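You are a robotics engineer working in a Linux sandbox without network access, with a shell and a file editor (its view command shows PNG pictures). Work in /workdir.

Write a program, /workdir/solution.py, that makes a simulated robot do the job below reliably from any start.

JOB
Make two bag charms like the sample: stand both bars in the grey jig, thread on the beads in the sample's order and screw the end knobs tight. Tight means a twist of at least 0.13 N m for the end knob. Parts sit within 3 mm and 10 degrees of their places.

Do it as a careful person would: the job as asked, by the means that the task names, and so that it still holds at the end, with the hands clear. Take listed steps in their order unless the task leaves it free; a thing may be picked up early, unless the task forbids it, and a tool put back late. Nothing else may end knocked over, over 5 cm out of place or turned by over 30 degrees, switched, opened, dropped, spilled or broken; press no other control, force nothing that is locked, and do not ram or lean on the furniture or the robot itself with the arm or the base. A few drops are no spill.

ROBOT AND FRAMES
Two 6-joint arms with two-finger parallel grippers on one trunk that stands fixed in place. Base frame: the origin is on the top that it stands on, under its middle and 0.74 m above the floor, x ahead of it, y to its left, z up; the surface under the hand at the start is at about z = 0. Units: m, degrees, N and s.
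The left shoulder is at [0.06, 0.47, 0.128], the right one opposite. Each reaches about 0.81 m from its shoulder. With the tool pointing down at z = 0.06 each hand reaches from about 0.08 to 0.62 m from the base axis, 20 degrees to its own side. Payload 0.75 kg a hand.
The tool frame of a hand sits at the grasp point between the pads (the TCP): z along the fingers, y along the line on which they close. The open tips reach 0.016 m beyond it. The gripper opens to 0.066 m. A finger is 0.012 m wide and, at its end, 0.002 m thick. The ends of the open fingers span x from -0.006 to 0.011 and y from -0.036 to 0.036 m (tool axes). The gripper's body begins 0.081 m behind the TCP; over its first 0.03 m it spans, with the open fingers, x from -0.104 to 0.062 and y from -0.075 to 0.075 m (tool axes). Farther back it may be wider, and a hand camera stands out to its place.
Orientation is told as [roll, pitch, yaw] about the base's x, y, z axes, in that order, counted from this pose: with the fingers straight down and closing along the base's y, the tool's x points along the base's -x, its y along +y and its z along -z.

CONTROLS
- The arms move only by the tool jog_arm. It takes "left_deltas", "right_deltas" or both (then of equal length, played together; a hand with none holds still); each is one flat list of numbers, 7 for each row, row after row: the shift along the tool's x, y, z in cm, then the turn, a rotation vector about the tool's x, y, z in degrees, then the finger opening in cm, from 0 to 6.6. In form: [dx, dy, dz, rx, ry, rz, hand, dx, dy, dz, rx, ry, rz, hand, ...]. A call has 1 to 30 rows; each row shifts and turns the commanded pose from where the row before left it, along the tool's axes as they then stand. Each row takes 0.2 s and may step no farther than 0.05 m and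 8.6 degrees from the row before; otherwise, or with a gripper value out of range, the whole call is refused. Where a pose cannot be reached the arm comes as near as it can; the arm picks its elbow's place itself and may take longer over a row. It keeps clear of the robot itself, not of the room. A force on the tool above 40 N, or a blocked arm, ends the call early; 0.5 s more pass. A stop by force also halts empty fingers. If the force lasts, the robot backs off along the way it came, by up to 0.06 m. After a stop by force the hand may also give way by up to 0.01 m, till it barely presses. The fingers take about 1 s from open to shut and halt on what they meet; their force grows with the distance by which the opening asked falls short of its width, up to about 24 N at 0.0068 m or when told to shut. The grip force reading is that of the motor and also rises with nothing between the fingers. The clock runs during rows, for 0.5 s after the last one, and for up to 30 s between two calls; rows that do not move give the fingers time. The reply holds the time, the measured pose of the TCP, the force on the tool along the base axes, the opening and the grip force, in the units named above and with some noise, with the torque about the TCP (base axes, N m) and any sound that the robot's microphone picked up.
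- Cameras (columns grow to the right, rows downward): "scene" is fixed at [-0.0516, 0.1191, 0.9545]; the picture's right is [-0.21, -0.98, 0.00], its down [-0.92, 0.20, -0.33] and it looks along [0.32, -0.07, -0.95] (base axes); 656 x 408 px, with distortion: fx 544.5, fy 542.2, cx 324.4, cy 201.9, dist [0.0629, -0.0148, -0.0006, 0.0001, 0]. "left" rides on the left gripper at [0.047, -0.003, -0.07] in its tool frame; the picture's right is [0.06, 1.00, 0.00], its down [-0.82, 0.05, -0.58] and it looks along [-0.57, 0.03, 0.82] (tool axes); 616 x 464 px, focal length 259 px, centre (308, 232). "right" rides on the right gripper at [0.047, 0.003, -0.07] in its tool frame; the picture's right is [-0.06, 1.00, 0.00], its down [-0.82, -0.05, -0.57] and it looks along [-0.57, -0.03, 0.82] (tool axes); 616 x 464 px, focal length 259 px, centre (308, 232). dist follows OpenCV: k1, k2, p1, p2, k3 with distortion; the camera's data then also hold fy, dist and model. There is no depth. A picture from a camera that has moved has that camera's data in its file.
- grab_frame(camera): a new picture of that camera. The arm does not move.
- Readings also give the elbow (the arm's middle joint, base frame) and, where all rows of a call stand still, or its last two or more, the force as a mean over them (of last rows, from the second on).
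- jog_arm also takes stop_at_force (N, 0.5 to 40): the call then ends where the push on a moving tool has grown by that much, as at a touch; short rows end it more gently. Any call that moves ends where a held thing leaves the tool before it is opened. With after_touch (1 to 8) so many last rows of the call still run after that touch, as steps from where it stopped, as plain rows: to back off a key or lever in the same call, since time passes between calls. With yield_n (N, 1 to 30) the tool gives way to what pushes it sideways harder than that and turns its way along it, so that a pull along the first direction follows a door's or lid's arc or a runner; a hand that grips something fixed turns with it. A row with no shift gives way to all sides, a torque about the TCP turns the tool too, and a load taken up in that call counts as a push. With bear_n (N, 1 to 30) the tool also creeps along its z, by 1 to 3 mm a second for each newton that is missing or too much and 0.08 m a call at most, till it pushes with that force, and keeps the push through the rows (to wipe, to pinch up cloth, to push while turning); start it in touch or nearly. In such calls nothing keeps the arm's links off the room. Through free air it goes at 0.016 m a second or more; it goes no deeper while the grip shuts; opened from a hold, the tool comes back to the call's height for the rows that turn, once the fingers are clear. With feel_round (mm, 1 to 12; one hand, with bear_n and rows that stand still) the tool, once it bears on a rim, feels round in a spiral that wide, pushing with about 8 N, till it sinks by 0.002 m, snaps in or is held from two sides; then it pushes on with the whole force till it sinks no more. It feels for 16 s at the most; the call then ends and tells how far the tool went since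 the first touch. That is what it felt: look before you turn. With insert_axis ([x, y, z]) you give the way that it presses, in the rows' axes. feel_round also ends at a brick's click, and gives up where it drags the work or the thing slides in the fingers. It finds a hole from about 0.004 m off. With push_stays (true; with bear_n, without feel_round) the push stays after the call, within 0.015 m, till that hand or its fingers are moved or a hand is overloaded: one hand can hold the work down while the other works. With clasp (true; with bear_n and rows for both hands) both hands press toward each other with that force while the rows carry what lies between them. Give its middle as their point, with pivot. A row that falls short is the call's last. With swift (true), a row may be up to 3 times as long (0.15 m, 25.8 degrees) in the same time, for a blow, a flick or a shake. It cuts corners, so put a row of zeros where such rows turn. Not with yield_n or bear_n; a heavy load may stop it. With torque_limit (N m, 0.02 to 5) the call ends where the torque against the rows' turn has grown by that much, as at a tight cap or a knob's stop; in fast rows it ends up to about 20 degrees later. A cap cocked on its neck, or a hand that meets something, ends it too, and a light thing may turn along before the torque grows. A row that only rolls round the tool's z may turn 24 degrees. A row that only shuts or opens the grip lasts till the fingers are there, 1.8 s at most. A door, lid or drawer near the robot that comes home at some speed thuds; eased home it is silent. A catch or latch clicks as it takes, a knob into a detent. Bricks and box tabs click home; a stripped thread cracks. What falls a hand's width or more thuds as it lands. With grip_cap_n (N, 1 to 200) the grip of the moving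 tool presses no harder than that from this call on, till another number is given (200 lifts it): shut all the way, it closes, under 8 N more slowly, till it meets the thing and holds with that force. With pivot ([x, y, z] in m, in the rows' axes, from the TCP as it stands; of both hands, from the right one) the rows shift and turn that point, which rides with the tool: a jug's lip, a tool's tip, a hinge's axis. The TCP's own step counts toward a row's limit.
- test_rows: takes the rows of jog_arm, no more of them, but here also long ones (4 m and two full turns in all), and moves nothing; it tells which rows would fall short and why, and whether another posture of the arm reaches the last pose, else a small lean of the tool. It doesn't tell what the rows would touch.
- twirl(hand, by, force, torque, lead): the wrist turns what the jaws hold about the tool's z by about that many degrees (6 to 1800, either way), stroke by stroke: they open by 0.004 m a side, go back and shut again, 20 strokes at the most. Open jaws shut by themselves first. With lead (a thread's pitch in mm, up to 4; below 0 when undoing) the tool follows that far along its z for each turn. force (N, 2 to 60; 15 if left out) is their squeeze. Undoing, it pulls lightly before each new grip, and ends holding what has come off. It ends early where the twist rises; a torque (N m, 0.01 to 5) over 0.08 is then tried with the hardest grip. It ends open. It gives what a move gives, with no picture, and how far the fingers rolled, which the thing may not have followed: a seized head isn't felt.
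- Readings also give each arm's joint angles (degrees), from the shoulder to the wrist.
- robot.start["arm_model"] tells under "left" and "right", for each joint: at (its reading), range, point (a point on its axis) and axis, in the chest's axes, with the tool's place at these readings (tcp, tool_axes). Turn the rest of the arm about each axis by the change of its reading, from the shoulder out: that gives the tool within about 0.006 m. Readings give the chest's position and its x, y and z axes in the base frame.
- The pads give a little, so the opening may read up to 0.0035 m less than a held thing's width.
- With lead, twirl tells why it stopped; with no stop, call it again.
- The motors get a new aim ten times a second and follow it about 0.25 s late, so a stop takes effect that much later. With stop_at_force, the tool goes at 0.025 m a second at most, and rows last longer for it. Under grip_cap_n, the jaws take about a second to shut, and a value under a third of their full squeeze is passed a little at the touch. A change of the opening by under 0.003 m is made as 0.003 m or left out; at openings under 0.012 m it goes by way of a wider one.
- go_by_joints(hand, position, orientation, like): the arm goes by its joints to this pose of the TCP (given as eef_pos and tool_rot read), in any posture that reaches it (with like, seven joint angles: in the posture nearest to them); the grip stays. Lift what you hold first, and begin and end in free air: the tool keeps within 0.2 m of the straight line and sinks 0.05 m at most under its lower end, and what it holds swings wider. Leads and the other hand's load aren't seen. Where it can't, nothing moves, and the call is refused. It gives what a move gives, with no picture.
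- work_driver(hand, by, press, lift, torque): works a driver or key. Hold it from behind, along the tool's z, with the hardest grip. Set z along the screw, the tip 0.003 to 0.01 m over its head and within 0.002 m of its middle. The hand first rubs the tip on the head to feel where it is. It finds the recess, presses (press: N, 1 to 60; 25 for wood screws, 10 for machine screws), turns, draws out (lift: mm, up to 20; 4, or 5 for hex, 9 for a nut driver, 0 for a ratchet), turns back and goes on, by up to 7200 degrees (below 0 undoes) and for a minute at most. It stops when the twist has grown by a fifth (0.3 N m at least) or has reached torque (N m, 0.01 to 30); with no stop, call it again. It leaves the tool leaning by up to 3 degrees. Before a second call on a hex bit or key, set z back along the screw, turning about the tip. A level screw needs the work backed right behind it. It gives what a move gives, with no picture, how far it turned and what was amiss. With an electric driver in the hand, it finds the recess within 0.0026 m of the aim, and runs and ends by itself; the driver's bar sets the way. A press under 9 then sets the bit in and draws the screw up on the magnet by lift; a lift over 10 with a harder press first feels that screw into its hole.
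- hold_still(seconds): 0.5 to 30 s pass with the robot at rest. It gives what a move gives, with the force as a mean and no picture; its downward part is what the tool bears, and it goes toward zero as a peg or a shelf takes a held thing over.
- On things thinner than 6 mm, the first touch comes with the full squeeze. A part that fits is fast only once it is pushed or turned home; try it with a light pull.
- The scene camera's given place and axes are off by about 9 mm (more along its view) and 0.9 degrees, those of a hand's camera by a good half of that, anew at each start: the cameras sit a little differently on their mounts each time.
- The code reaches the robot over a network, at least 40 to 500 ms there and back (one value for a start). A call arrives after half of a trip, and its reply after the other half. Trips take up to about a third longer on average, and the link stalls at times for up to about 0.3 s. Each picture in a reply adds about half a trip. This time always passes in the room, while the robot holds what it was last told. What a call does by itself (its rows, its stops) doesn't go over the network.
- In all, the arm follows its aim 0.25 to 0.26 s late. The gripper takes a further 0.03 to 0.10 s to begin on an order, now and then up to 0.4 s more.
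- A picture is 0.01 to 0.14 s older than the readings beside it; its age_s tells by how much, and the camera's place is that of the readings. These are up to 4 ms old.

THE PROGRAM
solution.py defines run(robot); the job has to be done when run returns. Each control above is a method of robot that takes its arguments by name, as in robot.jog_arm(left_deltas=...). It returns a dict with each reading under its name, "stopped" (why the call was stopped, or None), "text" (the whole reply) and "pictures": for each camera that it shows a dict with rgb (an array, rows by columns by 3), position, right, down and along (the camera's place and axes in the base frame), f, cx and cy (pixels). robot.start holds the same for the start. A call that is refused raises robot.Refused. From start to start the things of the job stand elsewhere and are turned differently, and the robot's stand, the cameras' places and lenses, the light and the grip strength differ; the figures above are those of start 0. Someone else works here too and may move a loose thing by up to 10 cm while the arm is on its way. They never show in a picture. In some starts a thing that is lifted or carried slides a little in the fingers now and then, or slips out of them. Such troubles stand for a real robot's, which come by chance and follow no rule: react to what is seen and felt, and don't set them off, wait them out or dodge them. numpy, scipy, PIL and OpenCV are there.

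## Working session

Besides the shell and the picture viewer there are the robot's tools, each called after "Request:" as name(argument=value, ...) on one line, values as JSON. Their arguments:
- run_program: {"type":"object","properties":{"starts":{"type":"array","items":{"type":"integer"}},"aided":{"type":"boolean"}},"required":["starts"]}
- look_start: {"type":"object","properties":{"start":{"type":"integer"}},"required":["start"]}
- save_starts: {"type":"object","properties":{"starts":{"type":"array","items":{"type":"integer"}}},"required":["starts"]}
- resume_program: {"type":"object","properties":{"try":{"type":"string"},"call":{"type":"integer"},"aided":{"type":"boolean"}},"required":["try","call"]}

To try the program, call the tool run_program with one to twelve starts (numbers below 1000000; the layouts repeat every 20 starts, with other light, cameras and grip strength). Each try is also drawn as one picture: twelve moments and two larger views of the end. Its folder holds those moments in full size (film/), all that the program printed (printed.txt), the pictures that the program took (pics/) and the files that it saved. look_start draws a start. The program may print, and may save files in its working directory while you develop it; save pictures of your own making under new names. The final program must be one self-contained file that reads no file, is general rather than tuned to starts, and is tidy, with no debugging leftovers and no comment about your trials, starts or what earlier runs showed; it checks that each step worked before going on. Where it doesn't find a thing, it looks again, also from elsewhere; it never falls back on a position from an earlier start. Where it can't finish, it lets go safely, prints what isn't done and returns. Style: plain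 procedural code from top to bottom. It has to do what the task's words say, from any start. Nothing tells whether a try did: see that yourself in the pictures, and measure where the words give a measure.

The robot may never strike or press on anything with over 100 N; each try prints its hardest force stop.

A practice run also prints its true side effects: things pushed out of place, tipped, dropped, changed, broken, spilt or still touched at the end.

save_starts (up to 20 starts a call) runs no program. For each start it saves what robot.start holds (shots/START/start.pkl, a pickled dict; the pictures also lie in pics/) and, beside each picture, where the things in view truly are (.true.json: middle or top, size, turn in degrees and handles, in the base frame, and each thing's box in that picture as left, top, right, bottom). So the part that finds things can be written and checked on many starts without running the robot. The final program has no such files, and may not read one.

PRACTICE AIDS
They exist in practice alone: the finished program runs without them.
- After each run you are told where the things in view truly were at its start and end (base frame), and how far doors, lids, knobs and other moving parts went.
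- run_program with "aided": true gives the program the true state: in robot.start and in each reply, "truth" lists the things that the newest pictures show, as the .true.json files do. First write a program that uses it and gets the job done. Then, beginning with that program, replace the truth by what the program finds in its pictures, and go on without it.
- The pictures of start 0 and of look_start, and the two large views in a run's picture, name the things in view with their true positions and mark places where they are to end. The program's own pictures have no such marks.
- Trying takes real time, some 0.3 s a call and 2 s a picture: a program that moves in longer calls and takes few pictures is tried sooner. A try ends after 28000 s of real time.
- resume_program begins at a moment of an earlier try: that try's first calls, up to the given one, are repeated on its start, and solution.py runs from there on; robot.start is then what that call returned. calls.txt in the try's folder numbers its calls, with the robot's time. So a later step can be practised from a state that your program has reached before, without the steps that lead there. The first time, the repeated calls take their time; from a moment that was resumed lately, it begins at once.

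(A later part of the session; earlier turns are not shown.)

Request:
run_program(starts=[160,161,162,163,164,165,166,167,168,169,170,171], aided=false)

```text
start 160: the program ran to its end; ended at 1033 s after 768 calls; force stops 0; side effects: none; picture: runs/093_start160/film.png
truly, at the start (base frame, m): beading jig middle [0.217, -0.044, 0.012], turned 161.0 degrees; charm bar middle [0.18, -0.156, 0.055], turned -86.0 degrees; teal bead middle [0.38, 0.209, 0.011], turned 89.0 degrees; white bead middle [0.379, 0.123, 0.009], turned 89.0 degrees; pink bead middle [0.288, 0.21, 0.012], turned 89.0 degrees; yellow bead middle [0.287, 0.124, 0.009], turned 89.0 degrees; blue bead middle [0.288, 0.167, 0.011], turned 89.0 degrees; charm bar middle [0.184, -0.206, 0.055], turned -86.0 degrees; teal bead middle [0.335, 0.253, 0.011], turned 89.0 degrees; white bead middle [0.334, 0.167, 0.009], turned 89.0 degrees; pink bead middle [0.333, 0.124, 0.012], turned 89.0 degrees; yellow bead middle [0.289, 0.253, 0.009], turned 89.0 degrees; blue bead middle [0.38, 0.166, 0.011], turned 89.0 degrees; end knob middle [0.334, -0.214, 0.008], turned 105.0 degrees; end knob middle [0.401, -0.242, 0.008], turned 149.0 degrees; sample charm middle [0.431, -0.127, 0.075], turned -122.0 degrees
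truly, at the end (base frame, m): beading jig middle [0.217, -0.044, 0.012], turned 161.0 degrees; charm bar middle [0.25, -0.055, 0.057], turned 161.0 degrees; teal bead middle [0.184, -0.032, 0.04], turned 71.0 degrees; white bead middle [0.251, -0.055, 0.052], turned 96.0 degrees; pink bead middle [0.251, -0.055, 0.065], turned 61.0 degrees; yellow bead middle [0.185, -0.032, 0.078], turned 52.0 degrees; charm bar middle [0.184, -0.032, 0.057], turned 158.0 degrees; teal bead middle [0.251, -0.055, 0.04], turned 84.0 degrees; white bead middle [0.184, -0.032, 0.052], turned 97.0 degrees; pink bead middle [0.184, -0.033, 0.065], turned 28.0 degrees; blue bead middle [0.184, -0.032, 0.089], turned 32.0 degrees; rack side middle [0.312, -0.455, 0.085], turned -90.0 degrees; rack side middle [0.312, -0.525, 0.085], turned -90.0 degrees; rack peg middle [0.333, -0.365, 0.039], turned 90.0 degrees; rack peg middle [0.297, -0.365, 0.039], turned 90.0 degrees; rack peg middle [0.369, -0.365, 0.039], turned 90.0 degrees
Charm 1 is done.
Charm 2 is done.

start 161: the program ran to its end; ended at 974 s after 781 calls; force stops 0; side effects: none; picture: runs/093_start161/film.png
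truly, at the start (base frame, m): beading jig middle [0.311, -0.051, 0.012], turned 178.0 degrees; charm bar middle [0.219, -0.149, 0.055], turned -65.0 degrees; teal bead middle [0.263, 0.232, 0.011], turned 97.0 degrees; white bead middle [0.273, 0.146, 0.009], turned 97.0 degrees; pink bead middle [0.172, 0.221, 0.012], turned 97.0 degrees; yellow bead middle [0.182, 0.136, 0.009], turned 97.0 degrees; blue bead middle [0.177, 0.179, 0.011], turned 97.0 degrees; charm bar middle [0.241, -0.194, 0.055], turned -65.0 degrees; teal bead middle [0.213, 0.269, 0.011], turned 97.0 degrees; white bead middle [0.223, 0.184, 0.009], turned 97.0 degrees; pink bead middle [0.228, 0.141, 0.012], turned 97.0 degrees; yellow bead middle [0.167, 0.264, 0.009], turned 97.0 degrees; blue bead middle [0.268, 0.189, 0.011], turned 97.0 degrees; end knob middle [0.213, -0.08, 0.008], turned 91.0 degrees; end knob middle [0.373, -0.252, 0.008], turned -156.0 degrees; purple bead middle [0.258, 0.275, 0.011], turned 97.0 degrees
truly, at the end (base frame, m): beading jig middle [0.311, -0.051, 0.012], turned 178.0 degrees; charm bar middle [0.346, -0.052, 0.057], turned 175.0 degrees; teal bead middle [0.276, -0.05, 0.04], turned 91.0 degrees; white bead middle [0.346, -0.052, 0.052], turned 116.0 degrees; pink bead middle [0.276, -0.05, 0.065], turned 99.0 degrees; yellow bead middle [0.346, -0.052, 0.078], turned 90.0 degrees; blue bead middle [0.346, -0.052, 0.089], turned 97.0 degrees; charm bar middle [0.276, -0.049, 0.057], turned 176.0 degrees; teal bead middle [0.345, -0.052, 0.04], turned 100.0 degrees; white bead middle [0.275, -0.05, 0.052], turned 100.0 degrees; pink bead middle [0.346, -0.052, 0.065], turned 128.0 degrees; yellow bead middle [0.276, -0.049, 0.078], turned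 83.0 degrees; blue bead middle [0.276, -0.05, 0.089], turned 67.0 degrees; end knob middle [0.276, -0.049, 0.104], turned 126.0 degrees; end knob middle [0.346, -0.052, 0.104], turned 170.0 degrees; rack side middle [0.312, -0.455, 0.085], turned -90.0 degrees
Charm 1 is done.
Charm 2 is done.

start 162: the program ran to its end; ended at 1188 s after 826 calls; force stops 0; side effects: none; picture: runs/093_start162/film.png
truly, at the start (base frame, m): beading jig middle [0.211, -0.025, 0.012], turned -49.0 degrees; charm bar middle [0.339, -0.173, 0.055], turned -84.0 degrees; teal bead middle [0.367, 0.215, 0.011], turned 102.0 degrees; white bead middle [0.385, 0.131, 0.009], turned 102.0 degrees; pink bead middle [0.277, 0.196, 0.012], turned 102.0 degrees; yellow bead middle [0.295, 0.112, 0.009], turned 102.0 degrees; blue bead middle [0.286, 0.154, 0.011], turned 102.0 degrees; charm bar middle [0.344, -0.222, 0.055], turned -84.0 degrees; teal bead middle [0.313, 0.248, 0.011], turned 102.0 degrees; white bead middle [0.331, 0.163, 0.009], turned 102.0 degrees; pink bead middle [0.34, 0.121, 0.012], turned 102.0 degrees; yellow bead middle [0.268, 0.238, 0.009], turned 102.0 degrees; blue bead middle [0.376, 0.173, 0.011], turned 102.0 degrees; end knob middle [0.264, -0.144, 0.008], turned -127.0 degrees; end knob middle [0.371, -0.3, 0.008], turned 155.0 degrees; sample charm middle [0.352, -0.071, 0.075], turned -90.0 degrees
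truly, at the end (base frame, m): beading jig middle [0.211, -0.025, 0.012], turned -49.0 degrees; charm bar middle [0.234, -0.051, 0.057], turned -52.0 degrees; teal bead middle [0.188, 0.002, 0.04], turned 60.0 degrees; white bead middle [0.233, -0.052, 0.052], turned 92.0 degrees; pink bead middle [0.233, -0.051, 0.065], turned 55.0 degrees; yellow bead middle [0.188, 0.002, 0.078], turned 64.0 degrees; blue bead middle [0.234, -0.051, 0.089], turned 49.0 degrees; charm bar middle [0.188, 0.002, 0.057], turned 128.0 degrees; teal bead middle [0.234, -0.052, 0.04], turned 81.0 degrees; white bead middle [0.188, 0.002, 0.052], turned 94.0 degrees; pink bead middle [0.188, 0.001, 0.065], turned 41.0 degrees; yellow bead middle [0.233, -0.052, 0.078], turned 54.0 degrees; blue bead middle [0.188, 0.001, 0.089], turned 55.0 degrees; end knob middle [0.234, -0.051, 0.104], turned -75.0 degrees; end knob middle [0.188, 0.002, 0.104], turned 150.0 degrees; rack side middle [0.312, -0.455, 0.085], turned -90.0 degrees
Charm 1 is done.
Charm 2 is done.

start 163: the program ran to its end; ended at 1024 s after 796 calls; force stops 0; side effects: none; picture: runs/093_start163/film.png
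truly, at the start (base frame, m): beading jig middle [0.248, -0.03, 0.012], turned -56.0 degrees; charm bar middle [0.226, -0.153, 0.055], turned -96.0 degrees; teal bead middle [0.279, 0.228, 0.011], turned 88.0 degrees; white bead middle [0.277, 0.142, 0.009], turned 88.0 degrees; pink bead middle [0.187, 0.23, 0.012], turned 88.0 degrees; yellow bead middle [0.185, 0.144, 0.009], turned 88.0 degrees; blue bead middle [0.186, 0.187, 0.011], turned 88.0 degrees; charm bar middle [0.221, -0.203, 0.055], turned -96.0 degrees; teal bead middle [0.234, 0.272, 0.011], turned 88.0 degrees; white bead middle [0.232, 0.186, 0.009], turned 88.0 degrees; pink bead middle [0.231, 0.143, 0.012], turned 88.0 degrees; yellow bead middle [0.188, 0.273, 0.009], turned 88.0 degrees; blue bead middle [0.278, 0.185, 0.011], turned 88.0 degrees; end knob middle [0.368, -0.206, 0.008], turned 91.0 degrees; end knob middle [0.255, -0.311, 0.008], turned -125.0 degrees; sample charm middle [0.477, -0.057, 0.075], turned -87.0 degrees
truly, at the end (base frame, m): beading jig middle [0.248, -0.03, 0.012], turned -56.0 degrees; charm bar middle [0.228, -0.001, 0.057], turned -59.0 degrees; teal bead middle [0.228, -0.001, 0.04], turned 115.0 degrees; white bead middle [0.228, -0.001, 0.052], turned 67.0 degrees; pink bead middle [0.228, -0.001, 0.065], turned 46.0 degrees; yellow bead middle [0.228, -0.001, 0.078], turned 75.0 degrees; blue bead middle [0.267, -0.058, 0.089], turned 68.0 degrees; charm bar middle [0.267, -0.059, 0.057], turned -58.0 degrees; teal bead middle [0.267, -0.059, 0.04], turned 69.0 degrees; white bead middle [0.267, -0.059, 0.052], turned 97.0 degrees; pink bead middle [0.267, -0.059, 0.065], turned 49.0 degrees; yellow bead middle [0.267, -0.058, 0.078], turned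 62.0 degrees; blue bead middle [0.228, -0.001, 0.089], turned 58.0 degrees; end knob middle [0.267, -0.059, 0.104], turned 62.0 degrees; end knob middle [0.228, -0.001, 0.104], turned -18.0 degrees; rack side middle [0.312, -0.455, 0.085], turned -90.0 degrees
Charm 1 is done.
Charm 2 is done.

start 164: the program ran to its end; ended at 1180 s after 876 calls; force stops 0; side effects: none; picture: runs/093_start164/film.png
truly, at the start (base frame, m): beading jig middle [0.187, -0.056, 0.012], turned -33.0 degrees; charm bar middle [0.338, -0.198, 0.055], turned -63.0 degrees; teal bead middle [0.277, 0.157, 0.011], turned 90.0 degrees; white bead middle [0.277, 0.071, 0.009], turned 90.0 degrees; pink bead middle [0.185, 0.157, 0.012], turned 90.0 degrees; yellow bead middle [0.185, 0.071, 0.009], turned 90.0 degrees; blue bead middle [0.185, 0.114, 0.011], turned 90.0 degrees; charm bar middle [0.361, -0.243, 0.055], turned -63.0 degrees; teal bead middle [0.231, 0.2, 0.011], turned 90.0 degrees; white bead middle [0.231, 0.114, 0.009], turned 90.0 degrees; pink bead middle [0.231, 0.071, 0.012], turned 90.0 degrees; yellow bead middle [0.185, 0.2, 0.009], turned 90.0 degrees; blue bead middle [0.277, 0.114, 0.011], turned 90.0 degrees; end knob middle [0.326, -0.111, 0.008], turned 163.0 degrees; end knob middle [0.189, -0.261, 0.008], turned -113.0 degrees; sample charm middle [0.436, -0.052, 0.075], turned -99.0 degrees
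truly, at the end (base frame, m): beading jig middle [0.187, -0.056, 0.012], turned -34.0 degrees; charm bar middle [0.158, -0.036, 0.057], turned -36.0 degrees; teal bead middle [0.157, -0.036, 0.04], turned 62.0 degrees; white bead middle [0.217, -0.075, 0.052], turned 97.0 degrees; pink bead middle [0.217, -0.076, 0.065], turned 65.0 degrees; yellow bead middle [0.158, -0.036, 0.078], turned 20.0 degrees; blue bead middle [0.216, -0.076, 0.089], turned 82.0 degrees; charm bar middle [0.216, -0.075, 0.057], turned -35.0 degrees; teal bead middle [0.216, -0.074, 0.04], turned 81.0 degrees; white bead middle [0.157, -0.036, 0.052], turned 100.0 degrees; pink bead middle [0.158, -0.036, 0.065], turned 30.0 degrees; yellow bead middle [0.217, -0.075, 0.078], turned 63.0 degrees; blue bead middle [0.157, -0.036, 0.089], turned 45.0 degrees; end knob middle [0.158, -0.036, 0.104], turned 96.0 degrees; end knob middle [0.216, -0.075, 0.104], turned -139.0 degrees; rack side middle [0.312, -0.455, 0.085], turned -90.0 degrees
Charm 1 is done.
Charm 2 is done.

start 165: the program ran to its end; ended at 1004 s after 790 calls; force stops 0; side effects: none; picture: runs/093_start165/film.png
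truly, at the start (base frame, m): beading jig middle [0.159, -0.07, 0.012], turned -74.0 degrees; charm bar middle [0.27, -0.13, 0.055], turned -108.0 degrees; teal bead middle [0.307, 0.183, 0.011], turned 105.0 degrees; white bead middle [0.33, 0.1, 0.009], turned 105.0 degrees; pink bead middle [0.219, 0.158, 0.012], turned 105.0 degrees; yellow bead middle [0.241, 0.075, 0.009], turned 105.0 degrees; blue bead middle [0.23, 0.117, 0.011], turned 105.0 degrees; charm bar middle [0.255, -0.178, 0.055], turned -108.0 degrees; teal bead middle [0.252, 0.212, 0.011], turned 105.0 degrees; white bead middle [0.274, 0.129, 0.009], turned 105.0 degrees; pink bead middle [0.286, 0.088, 0.012], turned 105.0 degrees; yellow bead middle [0.207, 0.2, 0.009], turned 105.0 degrees; blue bead middle [0.319, 0.141, 0.011], turned 105.0 degrees; end knob middle [0.456, -0.053, 0.008], turned 30.0 degrees; end knob middle [0.391, -0.187, 0.008], turned -110.0 degrees; sample charm middle [0.385, -0.046, 0.075], turned -81.0 degrees
truly, at the end (base frame, m): beading jig middle [0.159, -0.07, 0.012], turned -74.0 degrees; charm bar middle [0.149, -0.037, 0.057], turned -76.0 degrees; teal bead middle [0.15, -0.037, 0.04], turned 64.0 degrees; white bead middle [0.149, -0.037, 0.052], turned 67.0 degrees; pink bead middle [0.149, -0.037, 0.065], turned 97.0 degrees; yellow bead middle [0.169, -0.104, 0.078], turned 77.0 degrees; blue bead middle [0.15, -0.037, 0.089], turned 73.0 degrees; charm bar middle [0.169, -0.103, 0.057], turned -76.0 degrees; teal bead middle [0.169, -0.103, 0.04], turned 72.0 degrees; white bead middle [0.168, -0.103, 0.052], turned 103.0 degrees; pink bead middle [0.168, -0.104, 0.065], turned 31.0 degrees; yellow bead middle [0.149, -0.037, 0.078],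 turned 78.0 degrees; blue bead middle [0.168, -0.104, 0.089], turned 60.0 degrees; end knob middle [0.149, -0.037, 0.104], turned 79.0 degrees; end knob middle [0.169, -0.103, 0.104], turned -113.0 degrees; rack side middle [0.312, -0.455, 0.085], turned -90.0 degrees
Charm 1 is done.
Charm 2 is done.

start 166: the program ran to its end; ended at 1132 s after 820 calls; force stops 0; side effects: none; picture: runs/093_start166/film.png
truly, at the start (base frame, m): beading jig middle [0.2, -0.014, 0.012], turned 117.0 degrees; charm bar middle [0.166, -0.137, 0.055], turned -99.0 degrees; teal bead middle [0.436, 0.14, 0.011], turned 76.0 degrees; white bead middle [0.416, 0.056, 0.009], turned 76.0 degrees; pink bead middle [0.346, 0.162, 0.012], turned 76.0 degrees; yellow bead middle [0.326, 0.078, 0.009], turned 76.0 degrees; blue bead middle [0.336, 0.12, 0.011], turned 76.0 degrees; charm bar middle [0.158, -0.186, 0.055], turned -99.0 degrees; teal bead middle [0.401, 0.193, 0.011], turned 76.0 degrees; white bead middle [0.381, 0.109, 0.009], turned 76.0 degrees; pink bead middle [0.371, 0.067, 0.012], turned 76.0 degrees; yellow bead middle [0.357, 0.203, 0.009], turned 76.0 degrees; blue bead middle [0.426, 0.098, 0.011], turned 76.0 degrees; end knob middle [0.39, -0.151, 0.008], turned 60.0 degrees; end knob middle [0.287, -0.186, 0.008], turned -125.0 degrees; sample charm middle [0.476, -0.06, 0.075], turned -52.0 degrees
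truly, at the end (base frame, m): beading jig middle [0.2, -0.014, 0.012], turned 117.0 degrees; charm bar middle [0.184, 0.017, 0.057], turned -65.0 degrees; teal bead middle [0.215, -0.044, 0.04], turned 75.0 degrees; white bead middle [0.184, 0.017, 0.052], turned 111.0 degrees; pink bead middle [0.184, 0.018, 0.065], turned 50.0 degrees; yellow bead middle [0.216, -0.045, 0.078], turned 54.0 degrees; blue bead middle [0.215, -0.045, 0.089], turned 49.0 degrees; charm bar middle [0.216, -0.045, 0.057], turned -64.0 degrees; teal bead middle [0.184, 0.018, 0.04], turned 91.0 degrees; white bead middle [0.216, -0.045, 0.052], turned 123.0 degrees; pink bead middle [0.216, -0.045, 0.065], turned 30.0 degrees; yellow bead middle [0.184, 0.018, 0.078], turned 29.0 degrees; blue bead middle [0.184, 0.018, 0.089], turned 45.0 degrees; end knob middle [0.184, 0.017, 0.104], turned 67.0 degrees; end knob middle [0.216, -0.045, 0.104], turned -175.0 degrees; rack side middle [0.312, -0.455, 0.085], turned -90.0 degrees
Charm 1 is done.
Charm 2 is done.

start 167: the program ran to its end; ended at 1154 s after 853 calls; force stops 0; side effects: none; picture: runs/093_start167/film.png
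truly, at the start (base frame, m): beading jig middle [0.2, 0.037, 0.012], turned 148.0 degrees; charm bar middle [0.236, -0.155, 0.055], turned -116.0 degrees; teal bead middle [0.385, 0.258, 0.011], turned 99.0 degrees; white bead middle [0.398, 0.173, 0.009], turned 99.0 degrees; pink bead middle [0.294, 0.244, 0.012], turned 99.0 degrees; yellow bead middle [0.307, 0.159, 0.009], turned 99.0 degrees; blue bead middle [0.301, 0.202, 0.011], turned 99.0 degrees; charm bar middle [0.214, -0.2, 0.055], turned -116.0 degrees; teal bead middle [0.333, 0.294, 0.011], turned 99.0 degrees; white bead middle [0.346, 0.208, 0.009], turned 99.0 degrees; pink bead middle [0.352, 0.166, 0.012], turned 99.0 degrees; yellow bead middle [0.288, 0.287, 0.009], turned 99.0 degrees; blue bead middle [0.392, 0.215, 0.011], turned 99.0 degrees; end knob middle [0.268, -0.066, 0.008], turned 105.0 degrees; end knob middle [0.116, -0.108, 0.008], turned 2.0 degrees; sample charm middle [0.394, -0.043, 0.075], turned -55.0 degrees
truly, at the end (base frame, m): beading jig middle [0.2, 0.036, 0.012], turned 149.0 degrees; charm bar middle [0.169, 0.055, 0.057], turned -33.0 degrees; teal bead middle [0.229, 0.019, 0.04], turned 74.0 degrees; white bead middle [0.229, 0.018, 0.052], turned 54.0 degrees; pink bead middle [0.169, 0.055, 0.065], turned 128.0 degrees; yellow bead middle [0.229, 0.018, 0.078], turned 63.0 degrees; blue bead middle [0.169, 0.055, 0.089], turned 54.0 degrees; charm bar middle [0.229, 0.019, 0.057], turned -33.0 degrees; teal bead middle [0.169, 0.054, 0.04], turned 86.0 degrees; white bead middle [0.17, 0.054, 0.052], turned 56.0 degrees; pink bead middle [0.229, 0.018, 0.065], turned 67.0 degrees; yellow bead middle [0.17, 0.055, 0.078], turned -159.0 degrees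; blue bead middle [0.229, 0.018, 0.089], turned 45.0 degrees; end knob middle [0.169, 0.055, 0.104], turned 105.0 degrees; end knob middle [0.229, 0.019, 0.104], turned -69.0 degrees; rack side middle [0.262, -0.405, 0.085], turned -90.0 degrees
Charm 1 is done.
Charm 2 is done.

start 168: the program ran to its end; ended at 1243 s after 796 calls; force stops 0; side effects: none; picture: runs/093_start168/film.png
truly, at the start (base frame, m): beading jig middle [0.177, -0.043, 0.012], turned -37.0 degrees; charm bar middle [0.204, -0.192, 0.055], turned -59.0 degrees; teal bead middle [0.382, 0.19, 0.011], turned 83.0 degrees; white bead middle [0.372, 0.104, 0.009], turned 83.0 degrees; pink bead middle [0.291, 0.2, 0.012], turned 83.0 degrees; yellow bead middle [0.281, 0.115, 0.009], turned 83.0 degrees; blue bead middle [0.286, 0.158, 0.011], turned 83.0 degrees; charm bar middle [0.23, -0.235, 0.055], turned -59.0 degrees; teal bead middle [0.342, 0.238, 0.011], turned 83.0 degrees; white bead middle [0.332, 0.152, 0.009], turned 83.0 degrees; pink bead middle [0.327, 0.11, 0.012], turned 83.0 degrees; yellow bead middle [0.296, 0.243, 0.009], turned 83.0 degrees; blue bead middle [0.377, 0.147, 0.011], turned 83.0 degrees; end knob middle [0.305, -0.096, 0.008], turned 77.0 degrees; end knob middle [0.403, -0.153, 0.008], turned 100.0 degrees; purple bead middle [0.387, 0.232, 0.011], turned 83.0 degrees
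truly, at the end (base frame, m): beading jig middle [0.177, -0.043, 0.012], turned -37.0 degrees; charm bar middle [0.149, -0.021, 0.057], turned -40.0 degrees; teal bead middle [0.149, -0.022, 0.04], turned 102.0 degrees; white bead middle [0.149, -0.022, 0.052], turned -64.0 degrees; pink bead middle [0.149, -0.022, 0.065], turned 123.0 degrees; yellow bead middle [0.204, -0.063, 0.078], turned 51.0 degrees; blue bead middle [0.205, -0.063, 0.089], turned 54.0 degrees; charm bar middle [0.205, -0.064, 0.057], turned -40.0 degrees; teal bead middle [0.204, -0.063, 0.04], turned 52.0 degrees; white bead middle [0.205, -0.063, 0.052], turned 77.0 degrees; pink bead middle [0.204, -0.063, 0.065], turned 41.0 degrees; yellow bead middle [0.149, -0.022, 0.078], turned 34.0 degrees; blue bead middle [0.149, -0.022, 0.089], turned 79.0 degrees; end knob middle [0.149, -0.021, 0.104], turned 162.0 degrees; end knob middle [0.205, -0.064, 0.104], turned 105.0 degrees; rack side middle [0.312, -0.455, 0.085], turned -90.0 degrees
Charm 1 is done.
Charm 2 is done.

start 169: the program ran to its end; ended at 1211 s after 857 calls; force stops 0; side effects: none; picture: runs/093_start169/film.png
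truly, at the start (base frame, m): beading jig middle [0.315, -0.049, 0.012], turned -152.0 degrees; charm bar middle [0.192, -0.084, 0.055], turned -95.0 degrees; teal bead middle [0.381, 0.188, 0.011], turned 99.0 degrees; white bead middle [0.395, 0.103, 0.009], turned 99.0 degrees; pink bead middle [0.29, 0.172, 0.012], turned 99.0 degrees; yellow bead middle [0.304, 0.088, 0.009], turned 99.0 degrees; blue bead middle [0.297, 0.13, 0.011], turned 99.0 degrees; charm bar middle [0.188, -0.134, 0.055], turned -95.0 degrees; teal bead middle [0.328, 0.222, 0.011], turned 99.0 degrees; white bead middle [0.343, 0.138, 0.009], turned 99.0 degrees; pink bead middle [0.35, 0.095, 0.012], turned 99.0 degrees; yellow bead middle [0.283, 0.215, 0.009], turned 99.0 degrees; blue bead middle [0.388, 0.145, 0.011], turned 99.0 degrees; end knob middle [0.253, -0.221, 0.008], turned 64.0 degrees; end knob middle [0.341, -0.147, 0.008], turned -3.0 degrees; purple bead middle [0.374, 0.23, 0.011], turned 99.0 degrees
truly, at the end (base frame, m): beading jig middle [0.315, -0.049, 0.012], turned -152.0 degrees; charm bar middle [0.346, -0.033, 0.057], turned -154.0 degrees; teal bead middle [0.346, -0.033, 0.04], turned 129.0 degrees; white bead middle [0.284, -0.065, 0.052], turned 103.0 degrees; pink bead middle [0.285, -0.065, 0.065], turned 71.0 degrees; yellow bead middle [0.345, -0.033, 0.078], turned 77.0 degrees; blue bead middle [0.284, -0.064, 0.089], turned 55.0 degrees; charm bar middle [0.284, -0.065, 0.057], turned -154.0 degrees; teal bead middle [0.284, -0.066, 0.04], turned 86.0 degrees; white bead middle [0.345, -0.032, 0.052], turned 105.0 degrees; pink bead middle [0.346, -0.033, 0.065], turned 42.0 degrees; yellow bead middle [0.284, -0.065, 0.078], turned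 65.0 degrees; blue bead middle [0.346, -0.033, 0.089], turned 66.0 degrees; end knob middle [0.284, -0.065, 0.104], turned 22.0 degrees; end knob middle [0.346, -0.033, 0.104], turned -40.0 degrees; rack side middle [0.312, -0.455, 0.085], turned -90.0 degrees
Charm 1 is done.
Charm 2 is done.

start 170: the program ran to its end; ended at 1049 s after 875 calls; force stops 0; side effects: none; picture: runs/093_start170/film.png
truly, at the start (base frame, m): beading jig middle [0.175, -0.042, 0.012], turned -76.0 degrees; charm bar middle [0.192, -0.162, 0.055], turned -79.0 degrees; teal bead middle [0.219, 0.236, 0.011], turned 95.0 degrees; white bead middle [0.226, 0.151, 0.009], turned 95.0 degrees; pink bead middle [0.127, 0.228, 0.012], turned 95.0 degrees; yellow bead middle [0.135, 0.143, 0.009], turned 95.0 degrees; blue bead middle [0.131, 0.186, 0.011], turned 95.0 degrees; charm bar middle [0.201, -0.211, 0.055], turned -79.0 degrees; teal bead middle [0.17, 0.275, 0.011], turned 95.0 degrees; white bead middle [0.177, 0.19, 0.009], turned 95.0 degrees; pink bead middle [0.181, 0.147, 0.012], turned 95.0 degrees; yellow bead middle [0.124, 0.271, 0.009], turned 95.0 degrees; blue bead middle [0.223, 0.193, 0.011], turned 95.0 degrees; end knob middle [0.278, -0.16, 0.008], turned 114.0 degrees; end knob middle [0.281, -0.218, 0.008], turned 6.0 degrees; rack side middle [0.262, -0.455, 0.085], turned -90.0 degrees
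truly, at the end (base frame, m): beading jig middle [0.175, -0.042, 0.012], turned -76.0 degrees; charm bar middle [0.166, -0.008, 0.057], turned -78.0 degrees; teal bead middle [0.166, -0.008, 0.04], turned 63.0 degrees; white bead middle [0.184, -0.076, 0.052], turned 106.0 degrees; pink bead middle [0.184, -0.077, 0.065], turned 92.0 degrees; yellow bead middle [0.166, -0.007, 0.078], turned 77.0 degrees; blue bead middle [0.184, -0.076, 0.089], turned 88.0 degrees; charm bar middle [0.184, -0.076, 0.057], turned -78.0 degrees; teal bead middle [0.184, -0.076, 0.04], turned 118.0 degrees; white bead middle [0.167, -0.007, 0.052], turned 95.0 degrees; pink bead middle [0.167, -0.007, 0.065], turned 46.0 degrees; yellow bead middle [0.184, -0.076, 0.078], turned 69.0 degrees; blue bead middle [0.167, -0.007, 0.089], turned 49.0 degrees; end knob middle [0.166, -0.008, 0.104], turned 147.0 degrees; end knob middle [0.184, -0.076, 0.104], turned -22.0 degrees; rack side middle [0.262, -0.455, 0.085], turned -90.0 degrees
Charm 1 is done.
Charm 2 is done.

start 171: the program ran to its end; ended at 1098 s after 890 calls; force stops 0; side effects: none; picture: runs/093_start171/film.png
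truly, at the start (base frame, m): beading jig middle [0.233, 0.047, 0.012], turned -34.0 degrees; charm bar middle [0.215, -0.09, 0.055], turned -74.0 degrees; teal bead middle [0.331, 0.303, 0.011], turned 80.0 degrees; white bead middle [0.316, 0.218, 0.009], turned 80.0 degrees; pink bead middle [0.241, 0.319, 0.012], turned 80.0 degrees; yellow bead middle [0.226, 0.235, 0.009], turned 80.0 degrees; blue bead middle [0.233, 0.277, 0.011], turned 80.0 degrees; charm bar middle [0.228, -0.138, 0.055], turned -74.0 degrees; teal bead middle [0.294, 0.354, 0.011], turned 80.0 degrees; white bead middle [0.279, 0.269, 0.009], turned 80.0 degrees; pink bead middle [0.271, 0.227, 0.012], turned 80.0 degrees; yellow bead middle [0.248, 0.362, 0.009], turned 80.0 degrees; blue bead middle [0.324, 0.261, 0.011], turned 80.0 degrees; end knob middle [0.362, 0.05, 0.008], turned 63.0 degrees; end knob middle [0.299, -0.194, 0.008], turned 66.0 degrees; rack side middle [0.312, -0.425, 0.085], turned -90.0 degrees
truly, at the end (base frame, m): beading jig middle [0.233, 0.047, 0.012], turned -34.0 degrees; charm bar middle [0.204, 0.066, 0.057], turned -36.0 degrees; pink bead middle [0.205, 0.067, 0.065], turned -37.0 degrees; blue bead middle [0.204, 0.067, 0.089], turned 30.0 degrees; white bead middle [0.204, 0.067, 0.052], turned 27.0 degrees; pink bead middle [0.262, 0.028, 0.065], turned 76.0 degrees; yellow bead middle [0.204, 0.067, 0.078], turned 15.0 degrees; blue bead middle [0.261, 0.028, 0.089], turned 24.0 degrees; end knob middle [0.262, 0.028, 0.104], turned -29.0 degrees; end knob middle [0.204, 0.066, 0.104], turned -134.0 degrees; rack side middle [0.312, -0.425, 0.085], turned -90.0 degrees; rack side middle [0.312, -0.355, 0.085], turned -90.0 degrees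; side holder middle [0.31, -0.39, 0.011], turned -90.0 degrees; purple bead middle [0.339, 0.345, 0.011], turned 80.0 degrees; rack peg middle [0.333, -0.265, 0.039], turned 90.0 degrees; rack peg middle [0.297, -0.265, 0.039], turned 90.0 degrees
Charm 1 is done.
Charm 2 is done.
```

View /workdir/runs/093_start160/film.png

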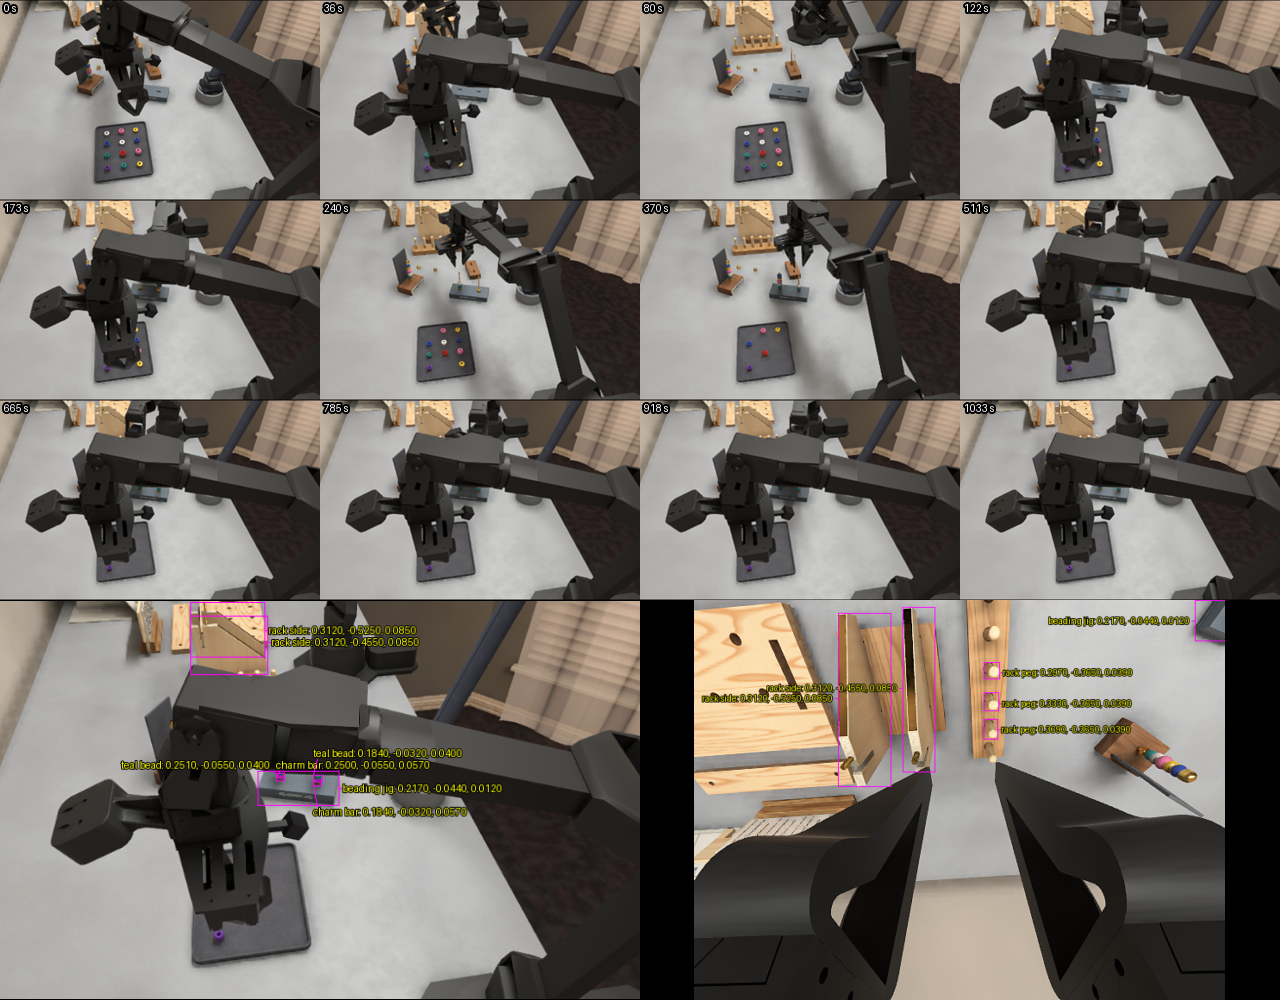

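View /workdir/runs/093_start171/film.png

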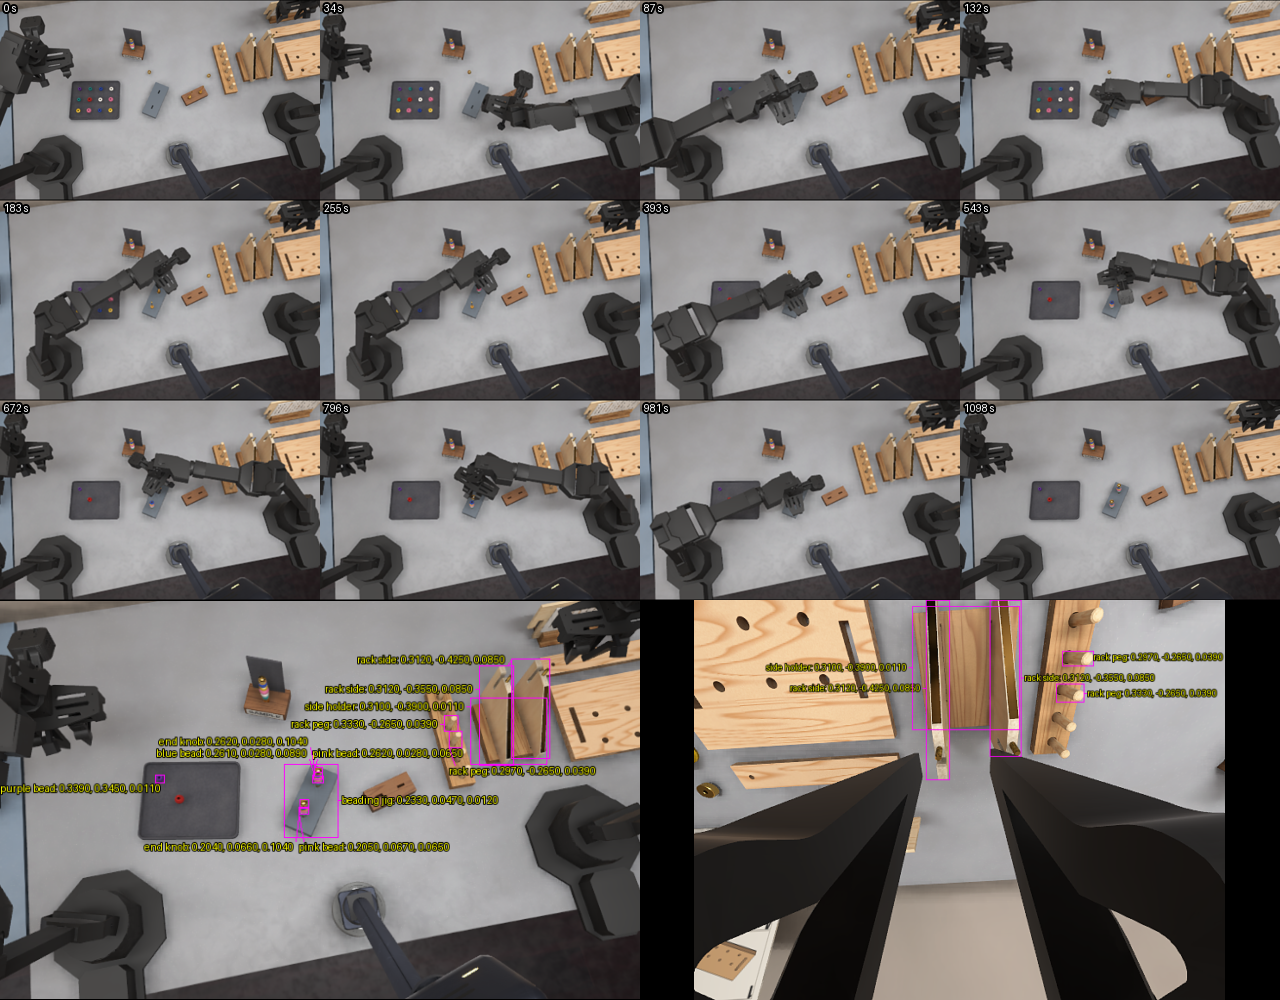

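```bash
cd /workdir; for s in 160 171; do ls runs/093_start$s; ls runs/093_start$s/film; ls runs/093_start$s/pics | tail -6; tail -5 runs/093_start$s/calls.txt | cut -c1-250; cat runs/093_start$s/printed.txt; done
```

```text
calls.txt
film
film.png
pics
printed.txt
solution.py
00_0s.png
01_36s.png
02_80s.png
03_122s.png
04_173s.png
05_240s.png
06_370s.png
07_511s.png
08_665s.png
09_785s.png
10_918s.png
11_1033s.png
648_right.json
648_right.png
661_right.json
661_right.png
822_right.json
822_right.png
764 1025.8 s jog_arm
765 1026.0 s grab_frame
766 1027.9 s jog_arm
767 1028.8 s jog_arm
768 1033.1 s jog_arm
Charm 1 is done.
Charm 2 is done.
calls.txt
film
film.png
pics
printed.txt
solution.py
00_0s.png
01_34s.png
02_87s.png
03_132s.png
04_183s.png
05_255s.png
06_393s.png
07_543s.png
08_672s.png
09_796s.png
10_981s.png
11_1098s.png
741_right.json
741_right.png
756_left.json
756_left.png
946_left.json
946_left.png
886 1092.3 s jog_arm
887 1092.4 s grab_frame
888 1093.3 s jog_arm
889 1094.2 s jog_arm
890 1098.4 s jog_arm
Charm 1 is done.
Charm 2 is done.
```

```bash
cd /workdir && ls runs/093_start160/pics | grep png | tr '\n' ' '; echo; ls runs/093_start171/pics | grep png | tr '\n' ' '; python - <<'E'
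from PIL import Image
import glob
def last(run,n):
    f=sorted(glob.glob(f'runs/{run}/pics/*.png'), key=lambda p:int(p.split('/')[-1].split('_')[0]))
    return f[-n:]
fs=last('093_start160',2)+last('093_start171',2)
print(fs)
im=Image.new('RGB',(616*2,464*2))
for i,f in enumerate(fs):
    im.paste(Image.open(f).convert('RGB'),((i%2)*616,(i//2)*464))
im.save('v/end_check.png')
E
```

```text
000_left.png 000_right.png 000_scene.png 004_right.png 007_right.png 009_right.png 012_right.png 014_right.png 017_right.png 019_right.png 022_right.png 024_right.png 027_right.png 029_right.png 032_right.png 034_right.png 037_right.png 039_right.png 042_right.png 046_left.png 049_left.png 051_left.png 054_left.png 056_left.png 059_left.png 061_left.png 064_left.png 066_left.png 069_left.png 071_left.png 074_left.png 078_right.png 080_right.png 091_right.png 094_right.png 107_right.png 110_right.png 112_right.png 122_right.png 125_right.png 139_right.png 143_left.png 145_left.png 148_left.png 151_left.png 156_left.png 174_left.png 176_left.png 178_left.png 182_left.png 185_left.png 188_left.png 208_left.png 210_left.png 212_left.png 215_left.png 218_left.png 222_left.png 238_left.png 240_left.png 242_left.png 245_left.png 248_left.png 252_left.png 265_left.png 267_left.png 270_left.png 273_left.png 276_left.png 279_left.png 295_left.png 297_left.png 299_left.png 302_left.png 305_left.png 309_left.png 322_left.png 324_left.png 326_left.png 330_left.png 333_left.png 335_left.png 350_left.png 352_left.png 354_left.png 357_left.png 360_left.png 362_left.png 378_left.png 380_left.png 382_left.png 385_left.png 387_left.png 389_left.png 392_left.png 396_left.png 398_left.png 415_left.png 418_left.png 420_left.png 423_left.png 426_left.png 428_left.png 443_left.png 447_right.png 449_right.png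 452_right.png 455_right.png 457_right.png 472_right.png 633_right.png 637_right.png 639_right.png 642_right.png 645_right.png 648_right.png 661_right.png 822_right.png 
000_left.png 000_right.png 000_scene.png 004_right.png 007_right.png 009_right.png 012_right.png 014_right.png 017_right.png 019_right.png 021_right.png 024_right.png 026_right.png 029_right.png 032_right.png 034_right.png 037_right.png 039_right.png 042_right.png 046_left.png 049_left.png 051_left.png 053_left.png 056_left.png 059_left.png 061_left.png 064_left.png 066_left.png 069_left.png 071_left.png 074_left.png 078_right.png 080_right.png 090_right.png 093_right.png 107_right.png 109_right.png 111_right.png 121_right.png 125_right.png 138_right.png 143_left.png 145_left.png 149_left.png 151_left.png 154_left.png 158_left.png 175_left.png 177_left.png 179_left.png 182_left.png 185_left.png 189_left.png 206_left.png 208_left.png 210_left.png 213_left.png 216_left.png 219_left.png 236_left.png 238_left.png 240_left.png 243_left.png 246_left.png 249_left.png 265_left.png 267_left.png 270_left.png 273_left.png 276_left.png 278_left.png 294_left.png 296_left.png 298_left.png 301_left.png 304_left.png 308_left.png 324_left.png 327_left.png 329_left.png 332_left.png 335_left.png 337_left.png 353_left.png 355_left.png 357_left.png 360_left.png 363_left.png 367_left.png 382_left.png 384_left.png 386_left.png 389_left.png 391_left.png 394_left.png 397_left.png 400_left.png 417_left.png 419_left.png 421_left.png 424_left.png 427_left.png 430_left.png 447_left.png 450_right.png 452_right.png 455_right.png 457_right.png 461_right.png 464_right.png 478_right.png 726_right.png 728_right.png 730_right.png 733_right.png 736_right.png 741_right.png 756_left.png 946_left.png ['runs/093_start160/pics/661_right.png', 'runs/093_start160/pics/822_right.png',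 'runs/093_start171/pics/756_left.png', 'runs/093_start171/pics/946_left.png']
```

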